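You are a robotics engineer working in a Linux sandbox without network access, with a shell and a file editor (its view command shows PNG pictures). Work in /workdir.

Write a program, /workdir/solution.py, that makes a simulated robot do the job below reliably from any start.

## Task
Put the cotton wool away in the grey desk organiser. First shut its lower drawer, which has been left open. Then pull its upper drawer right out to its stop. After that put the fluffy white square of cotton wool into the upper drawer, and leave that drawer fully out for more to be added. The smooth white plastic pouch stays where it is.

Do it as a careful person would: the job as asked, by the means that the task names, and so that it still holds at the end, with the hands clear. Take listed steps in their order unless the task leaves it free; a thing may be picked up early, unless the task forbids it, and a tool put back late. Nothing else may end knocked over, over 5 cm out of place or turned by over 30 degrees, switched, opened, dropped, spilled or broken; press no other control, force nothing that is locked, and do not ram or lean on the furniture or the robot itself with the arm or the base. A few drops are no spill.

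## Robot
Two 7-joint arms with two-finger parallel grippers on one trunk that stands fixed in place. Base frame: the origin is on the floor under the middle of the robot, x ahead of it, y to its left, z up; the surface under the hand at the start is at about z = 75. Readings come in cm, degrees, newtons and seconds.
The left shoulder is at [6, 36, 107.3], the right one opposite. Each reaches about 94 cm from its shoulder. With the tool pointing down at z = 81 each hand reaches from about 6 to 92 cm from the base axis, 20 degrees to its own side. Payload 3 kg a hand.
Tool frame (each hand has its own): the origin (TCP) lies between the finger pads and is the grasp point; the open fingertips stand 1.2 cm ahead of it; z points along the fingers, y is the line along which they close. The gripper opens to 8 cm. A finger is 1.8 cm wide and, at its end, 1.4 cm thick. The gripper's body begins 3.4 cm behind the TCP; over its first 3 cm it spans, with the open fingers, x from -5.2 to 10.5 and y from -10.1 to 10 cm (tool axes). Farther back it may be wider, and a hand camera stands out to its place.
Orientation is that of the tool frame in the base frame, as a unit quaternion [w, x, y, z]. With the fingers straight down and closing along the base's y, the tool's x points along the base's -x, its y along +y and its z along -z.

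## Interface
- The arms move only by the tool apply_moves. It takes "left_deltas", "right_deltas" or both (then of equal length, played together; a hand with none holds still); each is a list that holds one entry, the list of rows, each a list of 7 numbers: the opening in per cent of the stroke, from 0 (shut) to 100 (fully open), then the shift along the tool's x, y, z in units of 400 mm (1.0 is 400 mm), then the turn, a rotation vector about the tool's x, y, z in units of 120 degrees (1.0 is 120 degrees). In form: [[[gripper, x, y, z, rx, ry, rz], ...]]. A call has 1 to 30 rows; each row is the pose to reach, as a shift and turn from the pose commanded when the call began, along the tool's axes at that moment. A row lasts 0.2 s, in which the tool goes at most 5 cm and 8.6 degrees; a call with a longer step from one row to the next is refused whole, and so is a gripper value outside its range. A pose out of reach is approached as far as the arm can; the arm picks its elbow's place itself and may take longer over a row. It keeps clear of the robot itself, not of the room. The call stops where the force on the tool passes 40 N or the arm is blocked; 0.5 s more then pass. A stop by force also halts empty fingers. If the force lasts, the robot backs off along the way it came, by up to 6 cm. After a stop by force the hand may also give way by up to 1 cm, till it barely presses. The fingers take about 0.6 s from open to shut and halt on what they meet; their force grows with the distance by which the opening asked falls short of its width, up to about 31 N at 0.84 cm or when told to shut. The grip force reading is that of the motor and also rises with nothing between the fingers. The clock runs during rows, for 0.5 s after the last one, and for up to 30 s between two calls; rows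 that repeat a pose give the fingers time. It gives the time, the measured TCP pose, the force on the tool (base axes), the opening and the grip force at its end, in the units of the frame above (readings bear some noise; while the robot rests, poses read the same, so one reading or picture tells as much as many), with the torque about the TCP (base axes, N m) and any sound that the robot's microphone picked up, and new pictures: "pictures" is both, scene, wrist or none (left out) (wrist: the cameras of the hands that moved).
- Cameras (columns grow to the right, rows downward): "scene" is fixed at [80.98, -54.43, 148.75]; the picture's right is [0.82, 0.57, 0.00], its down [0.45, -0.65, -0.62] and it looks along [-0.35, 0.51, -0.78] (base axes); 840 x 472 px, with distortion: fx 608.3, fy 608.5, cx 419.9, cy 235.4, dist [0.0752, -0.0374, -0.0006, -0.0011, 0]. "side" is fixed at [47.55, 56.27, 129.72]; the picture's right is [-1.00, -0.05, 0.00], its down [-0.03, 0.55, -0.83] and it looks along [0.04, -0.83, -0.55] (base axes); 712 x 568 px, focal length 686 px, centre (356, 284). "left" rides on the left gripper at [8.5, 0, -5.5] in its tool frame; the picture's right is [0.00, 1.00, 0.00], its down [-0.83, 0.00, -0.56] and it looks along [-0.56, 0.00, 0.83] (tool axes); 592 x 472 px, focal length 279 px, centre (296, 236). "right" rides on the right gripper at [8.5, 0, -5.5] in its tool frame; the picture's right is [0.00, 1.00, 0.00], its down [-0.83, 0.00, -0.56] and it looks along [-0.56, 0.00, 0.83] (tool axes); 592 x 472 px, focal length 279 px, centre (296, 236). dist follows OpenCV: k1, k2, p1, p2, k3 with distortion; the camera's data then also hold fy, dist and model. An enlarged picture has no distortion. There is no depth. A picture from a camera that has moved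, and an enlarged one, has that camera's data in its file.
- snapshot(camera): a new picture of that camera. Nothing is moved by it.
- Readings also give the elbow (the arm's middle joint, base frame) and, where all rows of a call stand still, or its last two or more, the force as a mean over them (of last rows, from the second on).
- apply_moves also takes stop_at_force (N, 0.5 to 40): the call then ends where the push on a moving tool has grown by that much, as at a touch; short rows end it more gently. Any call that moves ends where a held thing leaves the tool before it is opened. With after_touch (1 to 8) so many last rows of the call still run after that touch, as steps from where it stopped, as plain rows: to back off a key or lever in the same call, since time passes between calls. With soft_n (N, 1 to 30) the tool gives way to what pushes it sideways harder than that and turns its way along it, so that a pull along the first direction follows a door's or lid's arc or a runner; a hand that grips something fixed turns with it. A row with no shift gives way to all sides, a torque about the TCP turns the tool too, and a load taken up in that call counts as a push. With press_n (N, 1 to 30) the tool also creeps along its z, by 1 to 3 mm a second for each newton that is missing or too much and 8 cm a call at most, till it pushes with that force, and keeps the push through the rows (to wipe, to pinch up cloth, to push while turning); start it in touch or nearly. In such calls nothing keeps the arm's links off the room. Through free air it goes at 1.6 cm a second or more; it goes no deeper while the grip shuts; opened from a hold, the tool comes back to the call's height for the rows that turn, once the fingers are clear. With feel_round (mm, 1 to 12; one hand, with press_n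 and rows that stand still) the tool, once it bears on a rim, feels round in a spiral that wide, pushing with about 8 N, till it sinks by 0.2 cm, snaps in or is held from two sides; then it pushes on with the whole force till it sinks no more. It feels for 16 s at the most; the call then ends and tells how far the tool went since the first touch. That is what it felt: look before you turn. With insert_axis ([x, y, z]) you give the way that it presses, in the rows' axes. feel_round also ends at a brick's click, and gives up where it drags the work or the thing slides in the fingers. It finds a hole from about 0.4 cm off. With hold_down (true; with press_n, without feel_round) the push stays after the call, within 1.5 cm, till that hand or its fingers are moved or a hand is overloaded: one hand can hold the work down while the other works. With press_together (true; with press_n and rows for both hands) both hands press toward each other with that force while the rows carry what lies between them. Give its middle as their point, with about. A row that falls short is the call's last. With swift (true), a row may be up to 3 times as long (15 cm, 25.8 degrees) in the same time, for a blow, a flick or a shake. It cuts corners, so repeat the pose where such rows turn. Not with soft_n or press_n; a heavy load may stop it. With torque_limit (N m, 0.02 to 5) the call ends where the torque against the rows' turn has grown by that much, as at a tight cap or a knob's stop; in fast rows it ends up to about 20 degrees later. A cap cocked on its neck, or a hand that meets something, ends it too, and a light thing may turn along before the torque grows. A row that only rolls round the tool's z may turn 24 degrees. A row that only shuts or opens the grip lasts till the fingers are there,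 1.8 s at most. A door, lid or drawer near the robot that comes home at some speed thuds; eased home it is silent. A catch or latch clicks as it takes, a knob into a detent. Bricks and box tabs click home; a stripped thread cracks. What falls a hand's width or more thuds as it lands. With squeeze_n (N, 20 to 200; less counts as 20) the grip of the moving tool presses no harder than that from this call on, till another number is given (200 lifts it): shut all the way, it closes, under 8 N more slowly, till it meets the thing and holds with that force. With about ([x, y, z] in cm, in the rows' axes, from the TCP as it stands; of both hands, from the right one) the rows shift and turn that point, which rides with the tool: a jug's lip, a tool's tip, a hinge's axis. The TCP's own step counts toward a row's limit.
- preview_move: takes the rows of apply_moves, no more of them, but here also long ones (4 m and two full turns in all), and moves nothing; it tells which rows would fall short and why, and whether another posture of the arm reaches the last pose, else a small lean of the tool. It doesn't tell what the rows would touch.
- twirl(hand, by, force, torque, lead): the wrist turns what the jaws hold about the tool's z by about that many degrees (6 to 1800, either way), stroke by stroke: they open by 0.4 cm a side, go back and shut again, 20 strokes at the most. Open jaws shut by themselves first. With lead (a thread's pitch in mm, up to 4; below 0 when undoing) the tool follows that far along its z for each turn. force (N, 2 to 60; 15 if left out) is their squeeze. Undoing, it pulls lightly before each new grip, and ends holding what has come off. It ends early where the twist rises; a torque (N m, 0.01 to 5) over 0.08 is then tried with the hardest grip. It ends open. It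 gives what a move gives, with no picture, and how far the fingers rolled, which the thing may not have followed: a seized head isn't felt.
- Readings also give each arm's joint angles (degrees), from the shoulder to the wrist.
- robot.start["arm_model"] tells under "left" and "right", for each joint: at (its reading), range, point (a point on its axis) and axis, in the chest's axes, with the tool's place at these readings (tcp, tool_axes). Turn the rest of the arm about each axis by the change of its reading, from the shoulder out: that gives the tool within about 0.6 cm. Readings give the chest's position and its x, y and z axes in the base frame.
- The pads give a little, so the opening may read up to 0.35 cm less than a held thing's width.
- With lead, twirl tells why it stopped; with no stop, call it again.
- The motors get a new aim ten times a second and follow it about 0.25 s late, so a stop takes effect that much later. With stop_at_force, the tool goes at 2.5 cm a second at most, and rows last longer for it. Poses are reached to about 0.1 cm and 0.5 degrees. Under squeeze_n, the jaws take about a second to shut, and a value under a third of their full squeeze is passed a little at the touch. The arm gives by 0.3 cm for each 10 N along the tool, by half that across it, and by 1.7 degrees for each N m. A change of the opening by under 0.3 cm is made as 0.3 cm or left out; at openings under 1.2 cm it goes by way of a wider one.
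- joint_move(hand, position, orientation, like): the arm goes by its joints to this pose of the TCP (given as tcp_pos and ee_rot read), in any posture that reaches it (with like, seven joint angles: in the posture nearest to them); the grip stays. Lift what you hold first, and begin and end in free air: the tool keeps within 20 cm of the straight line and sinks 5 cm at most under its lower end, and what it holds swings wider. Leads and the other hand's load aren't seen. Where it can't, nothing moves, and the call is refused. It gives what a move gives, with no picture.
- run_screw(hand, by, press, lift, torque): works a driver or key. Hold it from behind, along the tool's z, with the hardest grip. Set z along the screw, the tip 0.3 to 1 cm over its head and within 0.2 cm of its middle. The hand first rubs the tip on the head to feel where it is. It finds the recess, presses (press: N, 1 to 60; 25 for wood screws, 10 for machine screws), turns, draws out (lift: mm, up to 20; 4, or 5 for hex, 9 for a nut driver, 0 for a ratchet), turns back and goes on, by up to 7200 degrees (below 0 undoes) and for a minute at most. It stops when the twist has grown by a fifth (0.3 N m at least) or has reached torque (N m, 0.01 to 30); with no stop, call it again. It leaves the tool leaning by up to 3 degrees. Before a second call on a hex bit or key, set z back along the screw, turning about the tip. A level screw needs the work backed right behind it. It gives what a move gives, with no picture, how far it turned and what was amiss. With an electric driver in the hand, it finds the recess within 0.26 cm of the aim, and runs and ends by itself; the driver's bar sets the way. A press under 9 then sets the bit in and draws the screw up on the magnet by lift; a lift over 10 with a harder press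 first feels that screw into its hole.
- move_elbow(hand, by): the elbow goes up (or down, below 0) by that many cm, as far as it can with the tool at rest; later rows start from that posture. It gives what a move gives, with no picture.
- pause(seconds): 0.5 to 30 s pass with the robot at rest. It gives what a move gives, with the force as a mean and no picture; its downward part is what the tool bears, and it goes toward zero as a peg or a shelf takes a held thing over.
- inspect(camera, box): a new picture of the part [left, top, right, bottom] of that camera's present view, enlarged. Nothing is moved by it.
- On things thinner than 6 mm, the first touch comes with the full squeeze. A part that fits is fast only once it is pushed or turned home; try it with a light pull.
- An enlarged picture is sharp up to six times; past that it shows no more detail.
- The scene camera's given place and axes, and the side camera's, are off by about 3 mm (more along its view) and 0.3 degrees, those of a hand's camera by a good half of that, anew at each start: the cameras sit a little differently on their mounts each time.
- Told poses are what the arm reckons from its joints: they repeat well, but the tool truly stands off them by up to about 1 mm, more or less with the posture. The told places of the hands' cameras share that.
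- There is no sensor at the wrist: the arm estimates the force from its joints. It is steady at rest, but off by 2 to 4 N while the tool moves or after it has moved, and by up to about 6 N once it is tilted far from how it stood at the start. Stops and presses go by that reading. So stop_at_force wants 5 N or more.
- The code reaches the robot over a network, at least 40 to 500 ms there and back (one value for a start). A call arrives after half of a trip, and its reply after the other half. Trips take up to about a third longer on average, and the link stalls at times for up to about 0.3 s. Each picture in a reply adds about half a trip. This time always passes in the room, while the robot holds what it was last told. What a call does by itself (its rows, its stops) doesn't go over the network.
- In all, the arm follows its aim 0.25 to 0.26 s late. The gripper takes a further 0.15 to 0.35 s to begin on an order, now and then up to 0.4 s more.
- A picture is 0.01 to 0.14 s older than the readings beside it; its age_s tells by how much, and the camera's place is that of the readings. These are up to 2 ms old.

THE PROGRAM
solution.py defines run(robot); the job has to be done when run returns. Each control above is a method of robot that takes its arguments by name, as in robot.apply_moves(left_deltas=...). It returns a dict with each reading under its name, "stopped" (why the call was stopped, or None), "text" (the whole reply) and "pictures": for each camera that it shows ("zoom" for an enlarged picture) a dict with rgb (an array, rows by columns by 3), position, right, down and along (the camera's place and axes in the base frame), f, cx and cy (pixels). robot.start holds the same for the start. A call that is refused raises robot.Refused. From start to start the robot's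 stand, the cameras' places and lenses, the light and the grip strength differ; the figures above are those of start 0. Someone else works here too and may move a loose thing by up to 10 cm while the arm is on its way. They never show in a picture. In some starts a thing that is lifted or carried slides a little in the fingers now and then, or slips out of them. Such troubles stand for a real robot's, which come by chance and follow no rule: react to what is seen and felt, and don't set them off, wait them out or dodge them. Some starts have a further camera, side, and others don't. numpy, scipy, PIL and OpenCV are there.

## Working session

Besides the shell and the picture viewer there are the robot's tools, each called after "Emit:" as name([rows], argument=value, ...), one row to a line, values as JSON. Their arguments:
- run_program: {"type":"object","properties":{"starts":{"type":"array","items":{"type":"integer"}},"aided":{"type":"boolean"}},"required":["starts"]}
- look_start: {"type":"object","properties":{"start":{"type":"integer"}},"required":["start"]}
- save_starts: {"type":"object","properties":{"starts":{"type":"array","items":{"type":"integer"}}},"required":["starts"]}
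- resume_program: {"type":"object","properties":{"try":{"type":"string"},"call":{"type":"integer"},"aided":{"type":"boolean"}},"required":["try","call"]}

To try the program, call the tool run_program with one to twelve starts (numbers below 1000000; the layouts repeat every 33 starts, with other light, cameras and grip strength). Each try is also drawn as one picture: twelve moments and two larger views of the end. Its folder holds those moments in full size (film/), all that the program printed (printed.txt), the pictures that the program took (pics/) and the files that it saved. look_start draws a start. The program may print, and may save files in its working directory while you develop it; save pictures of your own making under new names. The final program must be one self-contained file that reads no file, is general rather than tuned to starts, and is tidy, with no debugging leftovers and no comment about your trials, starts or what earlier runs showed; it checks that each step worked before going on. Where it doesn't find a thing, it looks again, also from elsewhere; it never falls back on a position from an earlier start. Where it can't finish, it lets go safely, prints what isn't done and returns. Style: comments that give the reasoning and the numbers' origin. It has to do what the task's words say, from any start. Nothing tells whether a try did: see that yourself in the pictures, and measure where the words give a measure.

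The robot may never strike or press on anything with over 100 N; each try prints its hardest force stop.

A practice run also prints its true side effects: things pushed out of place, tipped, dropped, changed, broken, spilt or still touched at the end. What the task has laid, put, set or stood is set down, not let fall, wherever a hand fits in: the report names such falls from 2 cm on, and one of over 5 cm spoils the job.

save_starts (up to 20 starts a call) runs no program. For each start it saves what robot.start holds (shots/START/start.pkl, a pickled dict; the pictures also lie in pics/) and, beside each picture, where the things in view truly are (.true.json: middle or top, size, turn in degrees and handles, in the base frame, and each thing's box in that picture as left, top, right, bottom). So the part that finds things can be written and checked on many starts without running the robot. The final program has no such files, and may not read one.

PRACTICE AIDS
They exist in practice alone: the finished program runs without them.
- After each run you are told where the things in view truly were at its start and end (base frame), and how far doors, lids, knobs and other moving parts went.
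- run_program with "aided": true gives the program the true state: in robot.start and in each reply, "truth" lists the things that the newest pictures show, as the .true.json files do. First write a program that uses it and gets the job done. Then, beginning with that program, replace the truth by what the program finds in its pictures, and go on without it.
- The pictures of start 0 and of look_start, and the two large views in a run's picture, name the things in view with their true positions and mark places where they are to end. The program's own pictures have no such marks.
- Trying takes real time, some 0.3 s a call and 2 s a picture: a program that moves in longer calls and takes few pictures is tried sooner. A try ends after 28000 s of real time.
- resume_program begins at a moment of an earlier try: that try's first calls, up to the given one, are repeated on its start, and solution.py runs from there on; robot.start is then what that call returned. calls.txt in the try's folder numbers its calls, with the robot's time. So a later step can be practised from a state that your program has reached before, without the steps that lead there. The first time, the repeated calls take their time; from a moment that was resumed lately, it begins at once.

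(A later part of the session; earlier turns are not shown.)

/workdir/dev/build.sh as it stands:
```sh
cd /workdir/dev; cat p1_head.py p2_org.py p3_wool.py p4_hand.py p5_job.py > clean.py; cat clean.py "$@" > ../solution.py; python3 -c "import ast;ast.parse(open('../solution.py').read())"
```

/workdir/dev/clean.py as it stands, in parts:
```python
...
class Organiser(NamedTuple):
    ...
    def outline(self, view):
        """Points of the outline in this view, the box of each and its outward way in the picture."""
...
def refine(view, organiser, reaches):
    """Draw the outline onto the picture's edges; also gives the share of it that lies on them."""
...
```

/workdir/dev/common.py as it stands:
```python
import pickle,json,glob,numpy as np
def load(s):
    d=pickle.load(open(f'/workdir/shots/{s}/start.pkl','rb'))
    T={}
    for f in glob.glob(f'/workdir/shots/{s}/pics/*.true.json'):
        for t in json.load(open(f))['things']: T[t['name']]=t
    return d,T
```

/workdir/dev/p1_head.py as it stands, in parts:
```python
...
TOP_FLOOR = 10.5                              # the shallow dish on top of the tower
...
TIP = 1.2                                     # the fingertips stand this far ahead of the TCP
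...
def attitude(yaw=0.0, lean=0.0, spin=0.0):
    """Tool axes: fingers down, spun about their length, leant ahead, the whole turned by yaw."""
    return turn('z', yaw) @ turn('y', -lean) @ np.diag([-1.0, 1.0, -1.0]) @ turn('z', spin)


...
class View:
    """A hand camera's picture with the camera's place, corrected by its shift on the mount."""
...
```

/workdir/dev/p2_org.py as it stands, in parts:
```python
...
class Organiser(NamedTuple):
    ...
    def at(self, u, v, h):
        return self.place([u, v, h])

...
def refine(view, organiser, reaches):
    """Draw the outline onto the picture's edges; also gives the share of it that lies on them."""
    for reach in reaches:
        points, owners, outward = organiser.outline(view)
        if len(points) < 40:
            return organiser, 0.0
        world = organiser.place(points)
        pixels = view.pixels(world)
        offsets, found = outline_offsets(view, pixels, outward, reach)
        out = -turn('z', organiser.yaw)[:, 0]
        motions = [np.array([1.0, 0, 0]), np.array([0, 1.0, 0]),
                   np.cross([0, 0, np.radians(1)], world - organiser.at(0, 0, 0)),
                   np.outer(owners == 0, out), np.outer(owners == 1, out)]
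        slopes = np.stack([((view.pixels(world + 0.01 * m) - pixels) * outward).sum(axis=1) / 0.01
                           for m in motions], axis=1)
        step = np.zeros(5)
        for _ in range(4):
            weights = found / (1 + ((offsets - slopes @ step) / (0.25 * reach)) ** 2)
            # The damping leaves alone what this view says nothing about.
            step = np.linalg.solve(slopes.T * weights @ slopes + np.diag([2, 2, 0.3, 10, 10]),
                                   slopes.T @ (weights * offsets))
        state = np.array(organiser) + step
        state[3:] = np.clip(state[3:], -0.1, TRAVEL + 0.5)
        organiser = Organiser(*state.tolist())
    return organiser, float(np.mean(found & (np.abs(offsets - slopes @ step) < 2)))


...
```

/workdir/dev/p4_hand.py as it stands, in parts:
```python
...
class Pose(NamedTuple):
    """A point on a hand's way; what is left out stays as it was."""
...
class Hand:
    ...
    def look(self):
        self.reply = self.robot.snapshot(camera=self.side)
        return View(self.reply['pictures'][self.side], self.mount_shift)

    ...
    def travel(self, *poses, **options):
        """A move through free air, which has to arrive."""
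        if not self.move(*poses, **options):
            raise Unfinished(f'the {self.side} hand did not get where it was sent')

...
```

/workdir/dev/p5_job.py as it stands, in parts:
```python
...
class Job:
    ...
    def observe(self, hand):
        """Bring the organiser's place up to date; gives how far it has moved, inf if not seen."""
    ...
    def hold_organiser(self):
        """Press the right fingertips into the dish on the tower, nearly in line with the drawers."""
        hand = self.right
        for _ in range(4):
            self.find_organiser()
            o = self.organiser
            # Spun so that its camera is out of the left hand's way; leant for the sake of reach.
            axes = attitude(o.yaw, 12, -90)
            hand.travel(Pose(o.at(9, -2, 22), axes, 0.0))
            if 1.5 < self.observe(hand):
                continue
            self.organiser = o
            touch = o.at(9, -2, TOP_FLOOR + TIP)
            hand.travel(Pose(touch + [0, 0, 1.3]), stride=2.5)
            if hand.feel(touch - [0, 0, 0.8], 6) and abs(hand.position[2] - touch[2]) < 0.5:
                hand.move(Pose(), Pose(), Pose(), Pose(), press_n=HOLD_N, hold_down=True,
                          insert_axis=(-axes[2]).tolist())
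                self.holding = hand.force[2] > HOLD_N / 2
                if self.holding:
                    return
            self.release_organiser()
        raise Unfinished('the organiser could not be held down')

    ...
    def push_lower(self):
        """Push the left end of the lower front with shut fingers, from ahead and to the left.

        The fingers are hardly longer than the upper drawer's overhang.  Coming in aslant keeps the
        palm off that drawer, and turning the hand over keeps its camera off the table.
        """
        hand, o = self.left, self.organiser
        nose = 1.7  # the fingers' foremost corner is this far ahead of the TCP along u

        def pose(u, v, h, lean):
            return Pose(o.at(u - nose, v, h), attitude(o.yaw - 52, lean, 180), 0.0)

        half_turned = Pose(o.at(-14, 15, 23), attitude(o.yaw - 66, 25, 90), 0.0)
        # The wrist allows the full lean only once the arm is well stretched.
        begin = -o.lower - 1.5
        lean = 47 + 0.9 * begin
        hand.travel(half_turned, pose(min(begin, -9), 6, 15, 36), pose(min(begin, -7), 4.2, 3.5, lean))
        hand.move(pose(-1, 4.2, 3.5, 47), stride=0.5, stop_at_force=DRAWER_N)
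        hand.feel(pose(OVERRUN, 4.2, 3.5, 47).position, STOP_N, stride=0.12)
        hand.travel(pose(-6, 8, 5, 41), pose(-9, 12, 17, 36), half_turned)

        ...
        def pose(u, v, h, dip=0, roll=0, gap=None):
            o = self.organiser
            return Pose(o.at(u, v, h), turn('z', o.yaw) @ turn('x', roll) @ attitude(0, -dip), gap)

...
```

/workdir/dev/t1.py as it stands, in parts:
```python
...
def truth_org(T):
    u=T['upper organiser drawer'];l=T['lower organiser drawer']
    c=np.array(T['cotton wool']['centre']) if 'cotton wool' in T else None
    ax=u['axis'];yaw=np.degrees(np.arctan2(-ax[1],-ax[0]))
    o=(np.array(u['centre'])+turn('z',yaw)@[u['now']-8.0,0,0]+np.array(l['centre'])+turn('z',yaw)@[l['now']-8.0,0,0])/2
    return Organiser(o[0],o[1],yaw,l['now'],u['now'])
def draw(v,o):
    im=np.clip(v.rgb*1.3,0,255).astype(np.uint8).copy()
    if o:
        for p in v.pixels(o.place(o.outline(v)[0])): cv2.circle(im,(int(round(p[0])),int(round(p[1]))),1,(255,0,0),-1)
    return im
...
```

View /workdir/dev/m.png

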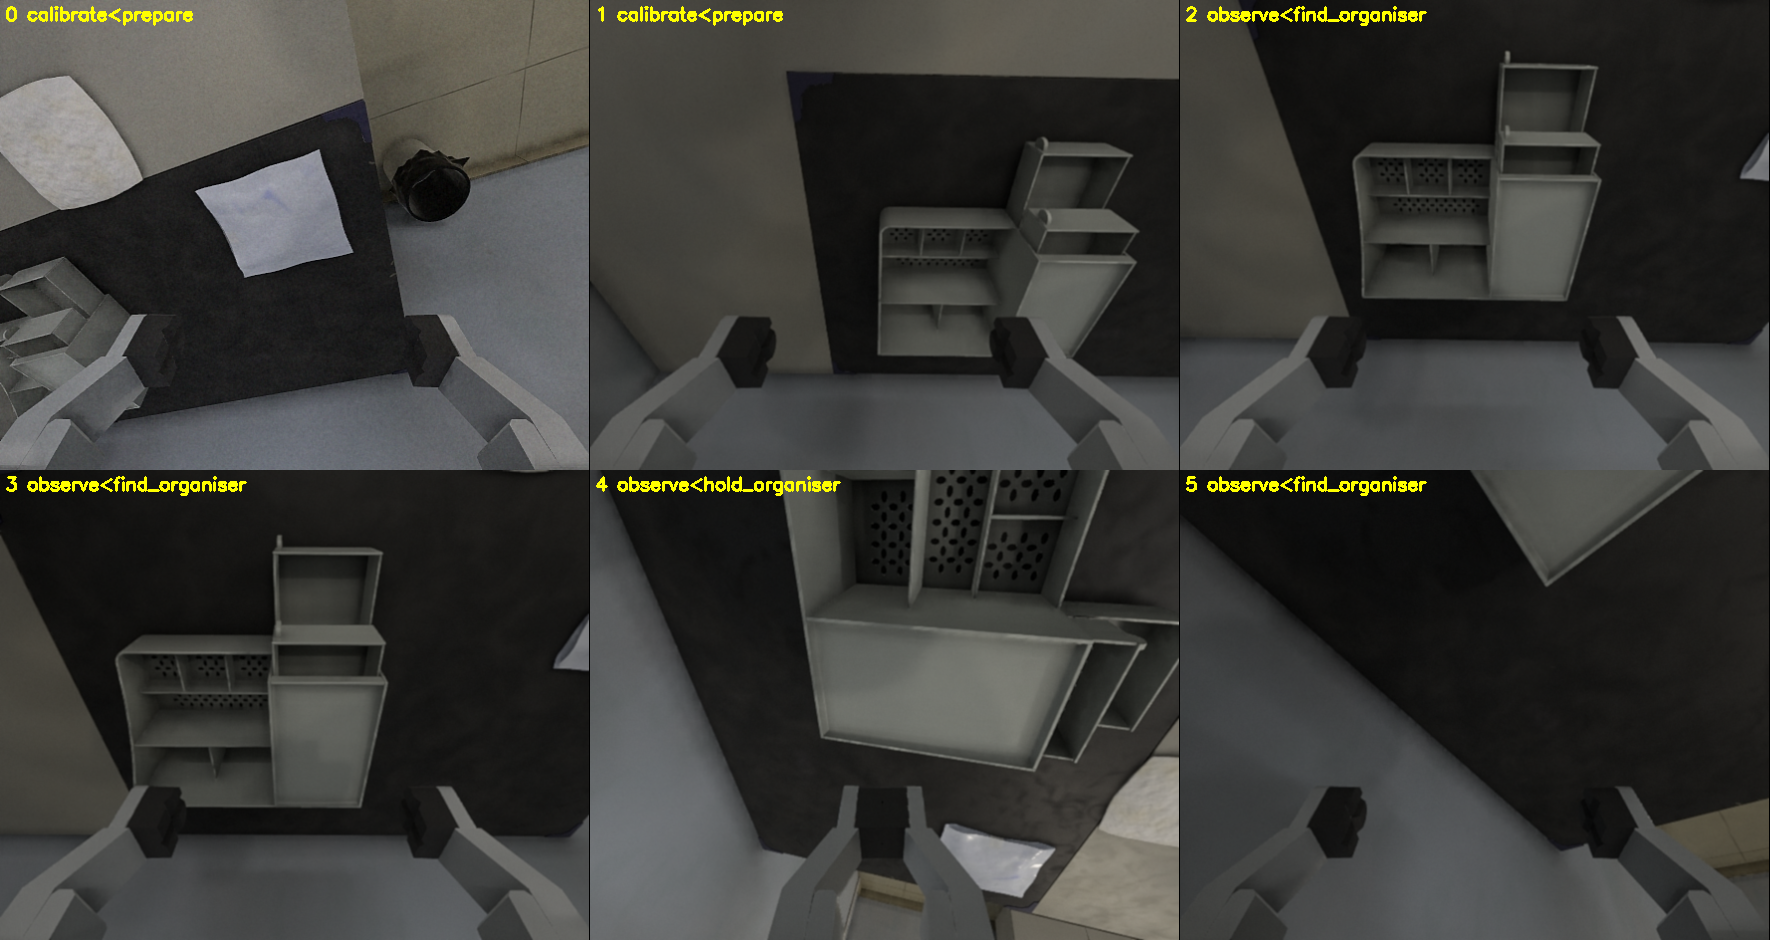

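```bash
cd /workdir/dev; cat > t5.py <<'E'
import sys,pickle,glob
exec(open('t1.py').read().split("if __name__")[0])
def shots(pats,names=None):
    for pat in pats:
        for d in sorted(glob.glob('/workdir/runs/'+pat)):
            if not os.path.exists(d+'/shots.pkl'):continue
            for i,s in enumerate(pickle.load(open(d+'/shots.pkl','rb'))):
                T={a['name']:a for a in s.get('truth') or []}
                if names and not any(n in s['name'] for n in names):continue
                yield d.split('/')[-1],i,s,T
def tile(ims,n=3,W=592):
    H=W*472//592;t=[cv2.resize(i,(W,H),interpolation=cv2.INTER_AREA) for i in ims]
    while len(t)%n:t.append(t[0]*0)
    cv2.imwrite('/workdir/dev/m.png',np.vstack([np.hstack(t[i:i+n]) for i in range(0,len(t),n)])[...,::-1])
if __name__=='__main__':
    ims=[]
    for d,i,s,T in shots(sys.argv[1:],['observe']):
        if 'upper organiser drawer' not in T or 'lower organiser drawer' not in T: continue
        t=truth_org(T);v=View(s,s['mount'])
        e=t._replace(x=t.x+.3,y=t.y-.3,yaw=t.yaw+1)
        o,sh=refine(v,e,(12,12,8,6,4,3,3))
        print(d,i,s['name'][8:18],len(t.outline(v)[0]),(t.lower,t.upper),(np.array(o)-t).round(2),round(sh,2))
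        ims.append(draw(v,t))
    tile(ims[-9:])
E
python3 t5.py '012*'
```

```text
012_start11 2 find_organ 167 (9.0, 3.0) [-0.08  0.02  0.52 -0.08 -0.12] 0.89
012_start11 3 find_organ 188 (9.0, 3.0) [-0.07  0.    0.42 -0.06 -0.08] 0.9
012_start11 4 hold_organ 148 (9.0, 3.0) [-0.06  0.08  0.06  1.63 -0.09] 0.56
012_start11 5 view_drawe 209 (9.0, 3.0) [ 0.11  0.11 -0.09  0.21  0.16] 0.91
012_start4 2 find_organ 205 (9.0, 3.0) [-0.17  0.08  0.53 -0.09 -0.11] 0.9
012_start4 3 find_organ 185 (9.0, 3.0) [-0.13  0.06  0.49 -0.08 -0.12] 0.9
012_start4 4 hold_organ 149 (9.0, 3.0) [-0.03  0.04 -0.28  4.5   0.  ] 0.64
012_start4 5 view_drawe 210 (9.0, 3.0) [-0.05  0.01 -0.31  0.06  0.04] 0.9
012_start8 2 find_organ 223 (9.0, 3.0) [ 0.13  0.27  0.4  -0.   -0.05] 0.9
012_start8 3 find_organ 187 (9.0, 3.0) [ 0.03  0.17  0.74 -0.07 -0.08] 0.9
012_start8 4 hold_organ 143 (9.0, 3.0) [-0.03  0.27 -0.04  4.5   0.  ] 0.58
012_start8 5 find_organ 38 (9.0, 3.0) [ 0.3 -0.3  1.   0.   0. ] 0.0
012_start8 6 find_organ 38 (9.0, 3.0) [ 0.3 -0.3  1.   0.   0. ] 0.0
```

View /workdir/dev/m.png

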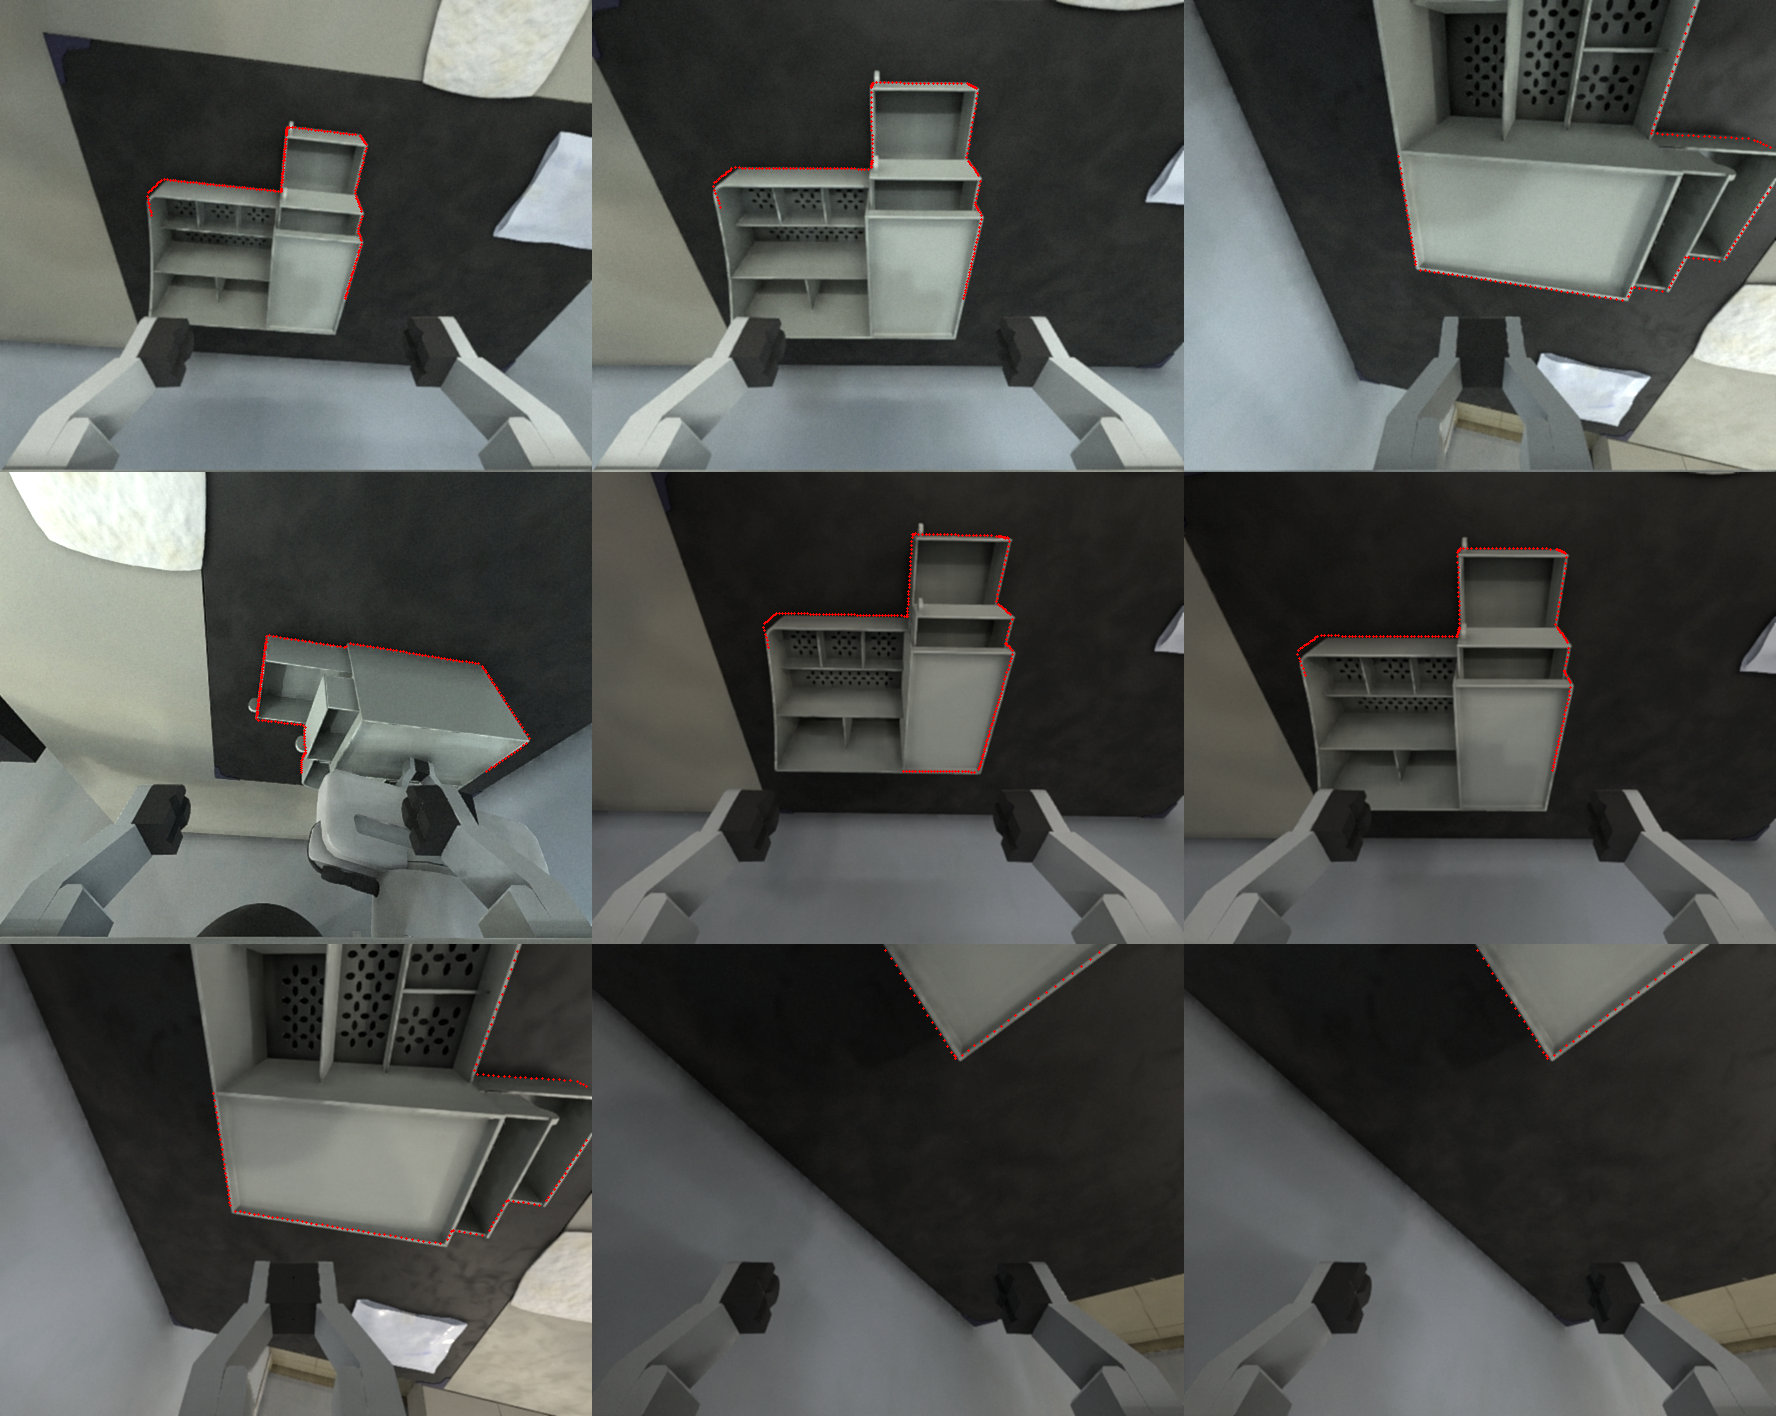

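```bash
cd /workdir/dev; python3 - <<'E'
import re
def sub(f,a,b):
    s=open(f).read();assert a in s,(f,a);open(f,'w').write(s.replace(a,b))
sub('p4_hand.py',"""        self.reply = self.robot.snapshot(camera=self.side)
        return View(self.reply['pictures'][self.side], self.mount_shift)""","""        return View(self.robot.snapshot(camera=self.side)['pictures'][self.side], self.mount_shift)""")
sub('p5_job.py',"""            hand.travel(Pose(o.at(9, -2, 22), axes, 0.0))
            if 1.5 < self.observe(hand):
                continue
            self.organiser = o
            touch = o.at(9, -2, TOP_FLOOR + TIP)
            hand.travel(Pose(touch + [0, 0, 1.3]), stride=2.5)
""","""            touch = o.at(9, -2, TOP_FLOOR + TIP)
            hand.travel(Pose(touch + [0, 0, 6], axes, 0.0), Pose(touch + [0, 0, 1.3]), stride=2.5)
""")
sub('p2_org.py',"if len(points) < 40:","if len(points) < 100:")
E
sh build.sh dbg.py
```

```text
(no output)
```

Emit:
run_program(starts=[8,11,4], aided=true)

```text
start 8: the program ran to its end; ended at 22 s after 14 calls; force stops 0; side effects: organiser is still touched; picture: runs/013_start8/film.png
truly, at the start (base frame, cm): lower organiser drawer middle [60.9, -16.8, 76.7], slid to 9.0 (shut 0.0, open 13.0); upper organiser drawer middle [66.9, -16.9, 81.7], slid to 3.0 (shut 0.0, open 13.0); cotton wool middle [40.5, 0.5, 75.5], its own corners [[34.5, 7.1, 75.2], [34.3, -5.9, 75.3], [46.6, -6.2, 75.2], [46.7, 7.0, 75.2]], 100% lying open; upper organiser drawer inside top [67.0, -16.9, 80.6], turned -91.0 degrees; clear tape middle [58.3, 13.6, 75.9]; white plastic pouch middle [58.5, 20.3, 75.6]; desk organiser middle [70.1, -25.1, 80.5], turned -91.0 degrees
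truly, at the end (base frame, cm): lower organiser drawer middle [61.0, -16.8, 76.7], slid to 9.0 (shut 0.0, open 13.0); upper organiser drawer middle [67.0, -16.9, 81.7], slid to 3.0 (shut 0.0, open 13.0); cotton wool middle [40.5, 0.5, 75.5], its own corners [[34.5, 7.1, 75.2], [34.3, -5.9, 75.3], [46.6, -6.2, 75.2], [46.7, 7.0, 75.2]], 100% lying open; upper organiser drawer inside top [67.1, -16.8, 80.6], turned -91.0 degrees; desk organiser middle [70.2, -25.0, 80.5], turned -91.0 degrees; white plastic pouch middle [58.5, 20.3, 75.6]
truly, parts that move: lower organiser drawer slides from 0 (shut) to 130 (open) mm: 90 at the start, 90 to 90 on the way, 90 at the end; upper organiser drawer slides from 0 (shut) to 130 (open) mm: 30 at the start, 30 to 30 on the way, 30 at the end
14 22.4 push_lower<shut_lower l [49.31,  8, 19, 16, 132, -3, -3, -167] left hand out of reach, approached as far as the arm can: row 18 (row 18: the arm would meet the other arm; short by 0.7 cm and 4.0 degrees)
Not done: the left hand did not get wher Not done: the left hand did not get where it was sent

start 11: the program ran to its end; ended at 23 s after 14 calls; force stops 0; side effects: organiser is still touched; picture: runs/013_start11/film.png
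truly, at the start (base frame, cm): lower organiser drawer middle [74.3, -19.3, 76.7], slid to 9.0 (shut 0.0, open 13.0); upper organiser drawer middle [80.3, -18.7, 81.7], slid to 3.0 (shut 0.0, open 13.0); cotton wool middle [52.0, -4.5, 75.5], its own corners [[45.3, 1.3, 75.2], [46.6, -11.7, 75.3], [58.9, -10.5, 75.2], [57.5, 2.7, 75.2]], 100% lying open; upper organiser drawer inside top [80.4, -18.7, 80.6], turned -84.0 degrees; desk organiser middle [84.4, -26.5, 80.5], turned -84.0 degrees; clear tape middle [68.1, 10.6, 75.9]; white plastic pouch middle [67.5, 17.2, 75.6]
truly, at the end (base frame, cm): lower organiser drawer middle [74.5, -19.3, 76.7], slid to 9.0 (shut 0.0, open 13.0); upper organiser drawer middle [80.4, -18.7, 81.7], slid to 3.0 (shut 0.0, open 13.0); cotton wool middle [52.0, -4.5, 75.5], its own corners [[45.3, 1.3, 75.2], [46.6, -11.7, 75.3], [58.9, -10.5, 75.2], [57.5, 2.7, 75.2]], 100% lying open; upper organiser drawer inside top [80.5, -18.6, 80.6], turned -84.0 degrees; desk organiser middle [84.6, -26.4, 80.5], turned -84.0 degrees; clear tape middle [68.1, 10.6, 75.9]; white plastic pouch middle [67.5, 17.2, 75.6]
truly, parts that move: lower organiser drawer slides from 0 (shut) to 130 (open) mm: 90 at the start, 90 to 90 on the way, 90 at the end; upper organiser drawer slides from 0 (shut) to 130 (open) mm: 30 at the start, 30 to 30 on the way, 30 at the end
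14 22.6 push_lower<shut_lower l [61.55,  , 32, 17, 108, -14, 12, -145] left hand out of reach, approached as far as the arm can: row 16 (row 16: the arm would meet the other arm; short by 0.3 cm and 2.0 degrees)
Not done: the left hand did not get wher Not done: the left hand did not get where it was sent

start 4: the program ran to its end; ended at 24 s after 14 calls; force stops 0; side effects: organiser is still touched; picture: runs/013_start4/film.png
truly, at the start (base frame, cm): lower organiser drawer middle [68.0, -21.6, 76.7], slid to 9.0 (shut 0.0, open 13.0); upper organiser drawer middle [74.0, -22.3, 81.7], slid to 3.0 (shut 0.0, open 13.0); cotton wool middle [49.4, -2.4, 75.5], its own corners [[44.1, 4.7, 75.2], [42.6, -8.2, 75.3], [54.8, -9.7, 75.2], [56.3, 3.4, 75.2]], 100% lying open; upper organiser drawer inside top [74.1, -22.3, 80.6], turned -96.0 degrees; desk organiser middle [76.4, -30.8, 80.5], turned -96.0 degrees; clear tape middle [68.4, 8.9, 75.9]; white plastic pouch middle [69.2, 15.5, 75.6]
truly, at the end (base frame, cm): lower organiser drawer middle [68.2, -21.6, 76.7], slid to 9.0 (shut 0.0, open 13.0); upper organiser drawer middle [74.1, -22.3, 81.7], slid to 3.0 (shut 0.0, open 13.0); cotton wool middle [49.4, -2.4, 75.5], its own corners [[44.1, 4.7, 75.2], [42.6, -8.2, 75.3], [54.8, -9.7, 75.2], [56.3, 3.4, 75.2]], 100% lying open; upper organiser drawer inside top [74.2, -22.2, 80.6], turned -97.0 degrees; desk organiser middle [76.5, -30.7, 80.5], turned -97.0 degrees; clear tape middle [68.4, 8.9, 75.9]; white plastic pouch middle [69.2, 15.5, 75.6]
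truly, parts that move: lower organiser drawer slides from 0 (shut) to 130 (open) mm: 90 at the start, 90 to 90 on the way, 90 at the end; upper organiser drawer slides from 0 (shut) to 130 (open) mm: 30 at the start, 30 to 30 on the way, 30 at the end
14 24.0 push_lower<shut_lower l [57.38,  19, 31, 23, 114, -4, 7, -176] left hand out of reach, approached as far as the arm can: row 18 (row 18: the arm would meet the other arm; short by 1.0 cm and 6.0 degrees)
Not done: the left hand did not get wher Not done: the left hand did not get where it was sent
```

```bash
cd /workdir; for s in 8 11 4; do tail -n 7 runs/013_start$s/log.txt | cut -c1-300; done; grep -n "180" dev/e[3-6].py | head -20; cat dev/kin.py
```

```text
10 13.7 feel<hold_organiser r [70.94, -18.76, 86.69] F [-0.1, 0.4, 1.1] g 0.0  [1, 33, 14, 108, -21, 29, -59] stopped in row 10 (right hand): FELT
11 15.2 hold_organiser<view_drawers r [71.03, -18.75, 86.5] F [-5.9, -2.9, 26.2] g 0.0  [1, 33, 13, 107, -21, 29, -59]
12 17.6 view_drawers<shut_lower l [54.99, -3.64, 98.05] F [1.2, 0.4, 0.2] g 8.0  [27, 15, 9, 115, 12, 39, -52]
13 shot 4 observe<view_drawers [9.0, 3.0] ([40.5, 0.5, 75.5], 75.7)
    org ([61.97, -16.68, -0.94, 9.05, 3.03], 0.91)
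14 22.4 push_lower<shut_lower l [49.31, -8.19, 92.1] F [2.1, -1.2, 1.2] g 0.0  [28, 19, 16, 132, -3, -3, -167] left hand out of reach, approached as far as the arm can: row 18 (row 18: the arm would meet the other arm; short by 0.7 cm and 4.0 degrees)
Not done: the left hand did not get where it was sent
10 13.5 feel<hold_organiser r [84.42, -20.24, 86.62] F [2.9, -1.1, 3.1] g 0.0  [0, 56, 18, 68, -21, 47, -74] stopped in row 11 (right hand): FELT
11 14.9 hold_organiser<view_drawers r [84.48, -20.21, 86.45] F [-2.9, -2.4, 24.0] g 0.0  [0, 56, 18, 68, -21, 46, -74]
12 18.3 view_drawers<shut_lower l [66.92, -7.0, 97.92] F [1.4, -0.3, -0.2] g 8.0  [31, 34, 2, 85, 11, 49, -46]
13 shot 4 observe<view_drawers [9.0, 3.0] ([52.0, -4.5, 75.5], 75.7)
    org ([75.62, -19.07, 5.63, 9.26, 3.2], 0.91)
14 22.6 push_lower<shut_lower l [61.55, -10.49, 93.29] F [2.5, 0.6, -0.9] g 0.0  [22, 32, 17, 108, -14, 12, -145] left hand out of reach, approached as far as the arm can: row 16 (row 16: the arm would meet the other arm; short by 0.3 cm and 2.0 degrees)
Not done: the left hand did not get where it was sent
10 13.7 feel<hold_organiser r [77.66, -24.67, 86.66] F [-1.1, 0.3, 0.8] g 0.0  [-2, 41, 13, 93, -19, 35, -62] stopped in row 11 (right hand): FELT
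11 15.2 hold_organiser<view_drawers r [77.69, -24.67, 86.47] F [-7.9, -3.3, 24.5] g 0.0  [-2, 41, 13, 93, -19, 35, -62]
12 18.6 view_drawers<shut_lower l [63.21, -7.94, 97.93] F [0.0, 1.2, -0.3] g 8.02  [32, 30, 3, 91, 12, 49, -58]
13 shot 4 observe<view_drawers [9.0, 3.0] ([49.4, -2.4, 75.5], 75.7)
    org ([69.1, -21.67, -6.7, 9.08, 3.04], 0.9)
14 24.0 push_lower<shut_lower l [57.38, -11.74, 92.11] F [-0.2, 0.4, -0.7] g 0.0  [19, 31, 23, 114, -4, 7, -176] left hand out of reach, approached as far as the arm can: row 18 (row 18: the arm would meet the other arm; short by 1.0 cm and 6.0 degrees)
Not done: the left hand did not get where it was sent
dev/e3.py:7:    Rp=att(yaw-52,48)@Rz(180)
from common import *
from lib0 import *
from scipy.optimize import least_squares
M=load(0)[0]['arm_model']
def fk(side,q):
    m=M[side];R=np.eye(3);t=np.zeros(3);pts=[]
    for i in range(7):
        p=np.array(m['point'][i]);pts.append(R@p+t+[0,0,107.3])
        r=cv2.Rodrigues(np.array(m['axis'][i])*np.radians(q[i]-m['at'][i]))[0]
        t=t+R@(p-r@p);R=R@r
    return R@np.array(m['tcp'])+t+[0,0,107.3],R@np.array(m['tool_axes']).T,np.array(pts)
def ik(side,p,R,q0,w=0.002):
    lo,hi=np.array(M[side]['range']).T;lo=lo+3;hi=hi-3;lo[3]=32
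    def f(q):
        a,b,_=fk(side,q)
        return np.r_[a-p,20*Rot.from_matrix(b@R.T).as_rotvec(),w*(q-q0)*[.3,.3,1,.3,.3,.3,.3]]
    s=least_squares(f,np.clip(q0,lo+.1,hi-.1),bounds=(lo,hi));return s.x,np.linalg.norm(s.fun[:6])
def boxpts(lo,hi,d=.3):
    g=np.stack(np.meshgrid(*[np.linspace(a,b,max(2,int((b-a)/d)+1)) for a,b in zip(lo,hi)]),-1).reshape(-1,3)
    return g[((g==lo)|(g==hi)).any(1)]
palm=boxpts([-2,-10.1,-10],[2,10.1,-3.4]);palm[:,0]*=1+(-3.4-palm[:,2])/6.6*.55
BODY=np.vstack([palm,boxpts([-5.2,-3,-10],[-2.5,3,-4.5]),boxpts([5,-2,-9],[10.5,2,-4.5])])
def finger(gap,s):
    f=boxpts([-.9,0,-3.4],[.9,1.4,1.2],.15);f[:,1]*=1+np.clip(-0.8-f[:,2],0,9)/2.6*.9;f[:,1]=s*(f[:,1]+gap/2);return f
def dbox(P,lo,hi):
    q=np.maximum(np.array(lo)-P,P-np.array(hi));return (np.linalg.norm(np.maximum(q,0),axis=1)+np.minimum(q.max(1),0)).min()
def stands():
    out=[]
    for s in range(33):
        d,T=load(s);u=T['upper organiser drawer'];ax=u['axis'];yaw=np.degrees(np.arctan2(-ax[1],-ax[0]))
        o=np.array(u['handles'][0])+Rz(yaw)@[3.64,4.1,0];o[2]=0;out.append((o,yaw))
    return out
if __name__=='__main__':
    obs={'up':([-3,-4.8,80.2],[0,4.8,85]),'tab':([-4.2,-4.3,81.7],[-3,-3.9,84.1]),'org':([0,-21,75],[17,5.1,86]),'table':([-99,-99,0],[99,99,75])}
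    for th in (45,50,55,60,65):
      for ph in (-30,-45,-60,-75):
        R=att(ph,th)@Rz(180)
        F=np.vstack([finger(0,1),finger(0,-1)])@R.T;tip=F[F[:,0].argmax()]
        best=None
        for z in (77.5,78,78.5,79):
            p=np.array([0,3.6,z])-tip
            c={k:round(dbox(BODY@R.T+p,*b),1) for k,b in obs.items()};c['f']=round(dbox(F+p,*obs['up']),1)
            if best is None or min(c.values())>min(best[1].values()):best=(z,c,p)
        print(th,ph,best[0],{k:float(v) for k,v in best[1].items()},best[2].round(2))
        for o,yaw in [((76.1,-19.3,0),6),((74.5,-19.2,0),-3.5),((61.8,-16.8,0),-1),((69,-21.8,0),-6.5),((64,-12.8,0),0)]:
            q,e=ik('left',np.array(o)+Rz(yaw)@best[2],Rz(yaw)@R,np.array([35,50,0,70,0,10,-170.]))
            print('      ',q.round(0),round(e,2),fk('left',q)[2][4].round(1))
```

View /workdir/runs/013_start8/film.png

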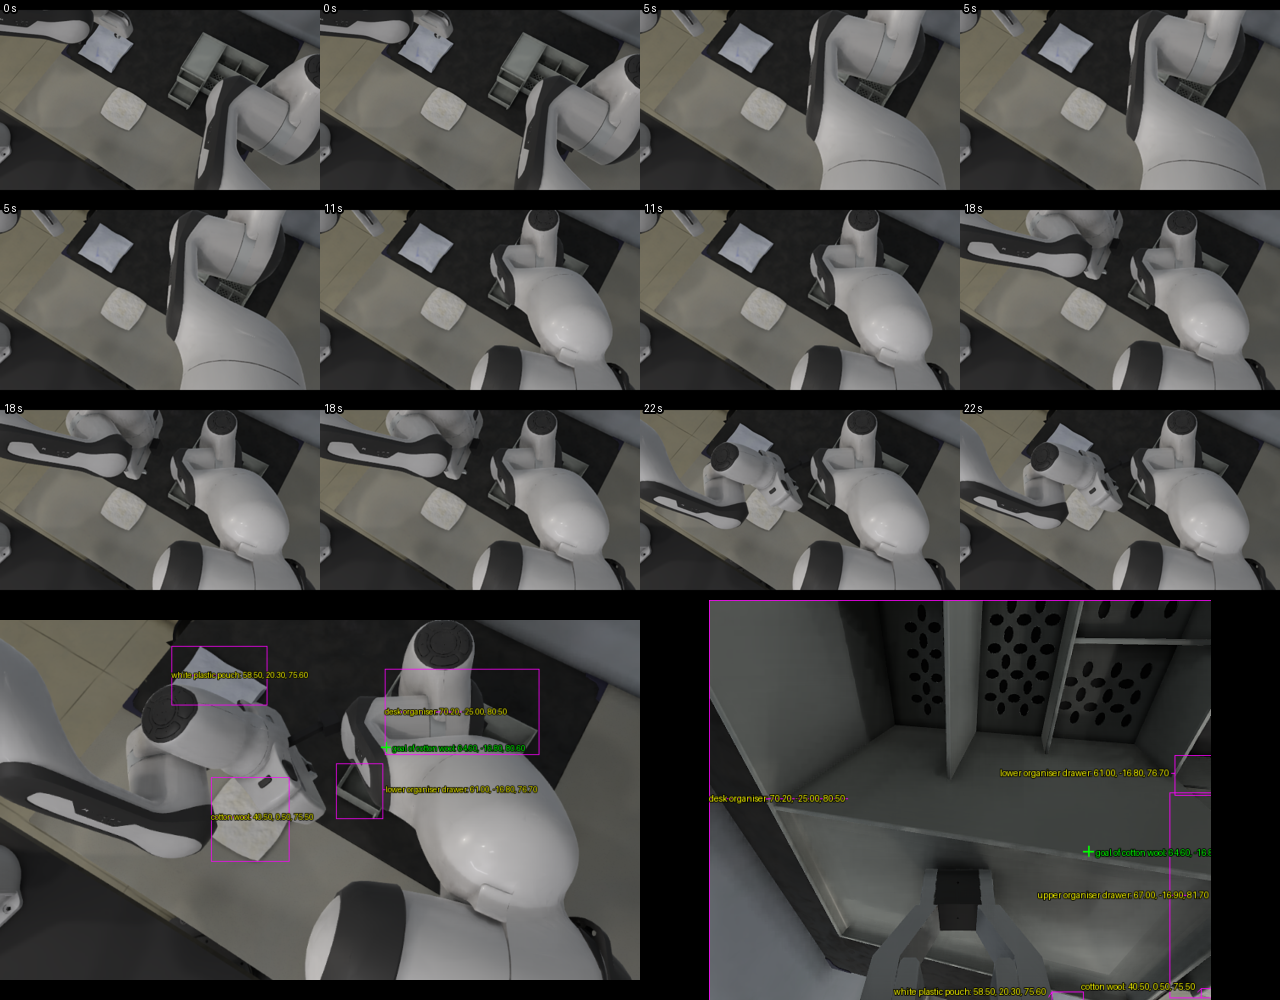

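```bash
cd /workdir/dev; cat > ed.py <<'E'
def sub(f,a,b):
    f='/workdir/dev/'+f;s=open(f).read();assert s.count(a)==1,(f,a,s.count(a));open(f,'w').write(s.replace(a,b))
E
python3 - <<'E'
from ed import sub
from common import load
print(load(0)[0]['arm_model']['left']['range'],load(0)[0]['arm_model']['right']['range'])
sub('p5_job.py',"o.at(-14, 15, 23), attitude(o.yaw - 66, 25, 90)","o.at(-10, 20, 19), attitude(o.yaw - 66, 25, 90)")
sub('p5_job.py',"pose(min(begin, -9), 6, 15, 36), pose(min(begin, -7), 4.2, 3.5, lean))","pose(begin, 15, 7, 36), pose(begin, 4.2, 3.5, lean))")
sub('p5_job.py',"begin = -o.lower - 1.5","begin = min(-o.lower - 1.5, -5)")
sub('p5_job.py',"pose(-6, 8, 5, 41), pose(-9, 12, 17, 36), half_turned","pose(-4, 7, 4, 44), pose(-8, 15, 7, 36), half_turned")
E
sh build.sh dbg.py; cat e3.py
```

```text
[[-164.0, 164.0], [-99.0, 99.0], [-164.0, 164.0], [6.0, 174.0], [-164.0, 164.0], [-33.0, 179.0], [-209.0, 119.0]] [[-164.0, 164.0], [-99.0, 99.0], [-164.0, 164.0], [6.0, 174.0], [-164.0, 164.0], [-33.0, 179.0], [-209.0, 119.0]]
def run(robot):
    A=Arm(robot,'right');L=Arm(robot,'left');t=T(robot.start)
    W,yaw=frame(t)
    cams=robot.start['pictures'];cam='side' if 'side' in cams else 'scene'
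    def look(P,w=240):
        brief(zoom(robot,cam,cams[cam],P,w))
    Rp=att(yaw-52,48)@Rz(180)
    L.go(W(-16,22,98),att(yaw-45,30)@Rz(120),grip=0)
    L.go(W(-14,8,90),Rp)
    Rh=Rz(yaw)@Ry(-12)@att(90)
    A.go(W(9,-3,98),Rh)
    A.go(W(9,-3,88),Rh,grip=0)
    A.go(W(9,-3,86),stop_at_force=6)
    A.go(hold=3,press_n=22,hold_down=True)
    L.go(W(-13,4.2,78.3))
    for u in (-9,-5,-3,-2.4,-2.1,-1.8):
        r=L.go(W(u,4.2,78.3),stop_at_force=14);print(r['right_contact_force'])
        if u>-2.5:look(W(0,0,80))
        if r['stopped']:break
    keep(robot.snapshot(camera='left'))
    L.go(W(-8,10,80))
    L.go(W(-12,16,94))
    Rk=att(yaw-90,40)
    L.go(W(-12,16,94),att(yaw-65,44)@Rz(90),grip=100)
    L.go(W(-8,8,90),Rk)
    L.go(W(-6.1,1.5,87),Rk)
    L.go(W(-6.1,1.5,84.9),Rk,stop_at_force=6)
    look(W(0,0,80));keep(robot.snapshot(camera='left'))
    for u in (-9,-13,-16,-17.5):
        r=L.go(W(u,1.5,84.9),stop_at_force=14);print(r['right_contact_force'])
        if r['stopped']:break
    look(W(-5,0,80))
    L.go(L.p+Rz(yaw)@[1,0,0])
    L.go(L.p+[0,3,8])
    look(W(-5,0,80))
```

Emit:
run_program(starts=[8,11,4], aided=true)

```text
start 8: the program ran to its end; ended at 85 s after 33 calls; force stops 0; side effects: organiser is still touched; picture: runs/014_start8/film.png
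truly, at the start (base frame, cm): lower organiser drawer middle [60.9, -16.8, 76.7], slid to 9.0 (shut 0.0, open 13.0); upper organiser drawer middle [66.9, -16.9, 81.7], slid to 3.0 (shut 0.0, open 13.0); cotton wool middle [40.5, 0.5, 75.5], its own corners [[34.5, 7.1, 75.2], [34.3, -5.9, 75.3], [46.6, -6.2, 75.2], [46.7, 7.0, 75.2]], 100% lying open; upper organiser drawer inside top [67.0, -16.9, 80.6], turned -91.0 degrees; clear tape middle [58.3, 13.6, 75.9]; white plastic pouch middle [58.5, 20.3, 75.6]; desk organiser middle [70.1, -25.1, 80.5], turned -91.0 degrees
truly, at the end (base frame, cm): lower organiser drawer middle [70.2, -16.9, 76.7], slid to 0.0 (shut 0.0, open 13.0); upper organiser drawer middle [67.2, -16.8, 81.7], slid to 3.0 (shut 0.0, open 13.0); cotton wool middle [40.5, 0.5, 75.5], its own corners [[34.5, 7.1, 75.2], [34.3, -5.9, 75.3], [46.6, -6.2, 75.2], [46.7, 7.0, 75.2]], 100% lying open; upper organiser drawer inside top [67.3, -16.8, 80.6], turned -91.0 degrees; desk organiser middle [70.4, -25.0, 80.5], turned -91.0 degrees; white plastic pouch middle [58.5, 20.3, 75.6]
truly, parts that move: lower organiser drawer slides from 0 (shut) to 130 (open) mm: 90 at the start, -0 to 90 on the way, 0 at the end; upper organiser drawer slides from 0 (shut) to 130 (open) mm: 30 at the start, 30 to 30 on the way, 30 at the end
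Not done: the lower drawer does not go h Not done: the lower drawer does not go home

start 11: the program ran to its end; ended at 85 s after 37 calls; force stops 0; side effects: organiser is still touched; picture: runs/014_start11/film.png
truly, at the start (base frame, cm): lower organiser drawer middle [74.3, -19.3, 76.7], slid to 9.0 (shut 0.0, open 13.0); upper organiser drawer middle [80.3, -18.7, 81.7], slid to 3.0 (shut 0.0, open 13.0); cotton wool middle [52.0, -4.5, 75.5], its own corners [[45.3, 1.3, 75.2], [46.6, -11.7, 75.3], [58.9, -10.5, 75.2], [57.5, 2.7, 75.2]], 100% lying open; upper organiser drawer inside top [80.4, -18.7, 80.6], turned -84.0 degrees; desk organiser middle [84.4, -26.5, 80.5], turned -84.0 degrees; clear tape middle [68.1, 10.6, 75.9]; white plastic pouch middle [67.5, 17.2, 75.6]
truly, at the end (base frame, cm): lower organiser drawer middle [83.7, -18.4, 76.7], slid to 0.0 (shut 0.0, open 13.0); upper organiser drawer middle [80.7, -18.6, 81.7], slid to 3.0 (shut 0.0, open 13.0); cotton wool middle [52.0, -4.5, 75.5], its own corners [[45.3, 1.3, 75.2], [46.6, -11.7, 75.3], [58.9, -10.5, 75.2], [57.5, 2.7, 75.2]], 100% lying open; desk organiser middle [84.8, -26.4, 80.5], turned -85.0 degrees; clear tape middle [68.1, 10.6, 75.9]; white plastic pouch middle [67.5, 17.2, 75.6]
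truly, parts that move: lower organiser drawer slides from 0 (shut) to 130 (open) mm: 90 at the start, -0 to 90 on the way, 0 at the end; upper organiser drawer slides from 0 (shut) to 130 (open) mm: 30 at the start, 30 to 30 on the way, 30 at the end
Not done: the lower drawer does not go h Not done: the lower drawer does not go home

start 4: the program ran to its end; ended at 86 s after 37 calls; force stops 0; side effects: organiser is still touched; picture: runs/014_start4/film.png
truly, at the start (base frame, cm): lower organiser drawer middle [68.0, -21.6, 76.7], slid to 9.0 (shut 0.0, open 13.0); upper organiser drawer middle [74.0, -22.3, 81.7], slid to 3.0 (shut 0.0, open 13.0); cotton wool middle [49.4, -2.4, 75.5], its own corners [[44.1, 4.7, 75.2], [42.6, -8.2, 75.3], [54.8, -9.7, 75.2], [56.3, 3.4, 75.2]], 100% lying open; upper organiser drawer inside top [74.1, -22.3, 80.6], turned -96.0 degrees; desk organiser middle [76.4, -30.8, 80.5], turned -96.0 degrees; clear tape middle [68.4, 8.9, 75.9]; white plastic pouch middle [69.2, 15.5, 75.6]
truly, at the end (base frame, cm): lower organiser drawer middle [77.3, -22.7, 76.7], slid to 0.0 (shut 0.0, open 13.0); upper organiser drawer middle [74.3, -22.3, 81.7], slid to 3.0 (shut 0.0, open 13.0); cotton wool middle [49.4, -2.4, 75.5], its own corners [[44.1, 4.7, 75.2], [42.6, -8.2, 75.3], [54.8, -9.7, 75.2], [56.3, 3.4, 75.2]], 100% lying open; upper organiser drawer inside top [74.4, -22.3, 80.6], turned -97.0 degrees; desk organiser middle [76.7, -30.8, 80.5], turned -97.0 degrees; clear tape middle [68.4, 8.9, 75.9]; white plastic pouch middle [69.2, 15.5, 75.6]
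truly, parts that move: lower organiser drawer slides from 0 (shut) to 130 (open) mm: 90 at the start, -0 to 90 on the way, 0 at the end; upper organiser drawer slides from 0 (shut) to 130 (open) mm: 30 at the start, 30 to 30 on the way, 30 at the end
16 32.8 feel<push_lower l [68.0, -17.34, el<push_lower l [68.0, -17.34, 78.44] F [-2.8, -0.9, -2.2] g 0.0 ('RF', [1.7, -3.2, 24.5]) [16, 70, 28, 77, -27, -4, -192] heard: thud stopped in row 15 (left hand): FELT
Not done: the lower drawer does not go h Not done: the lower drawer does not go home
```

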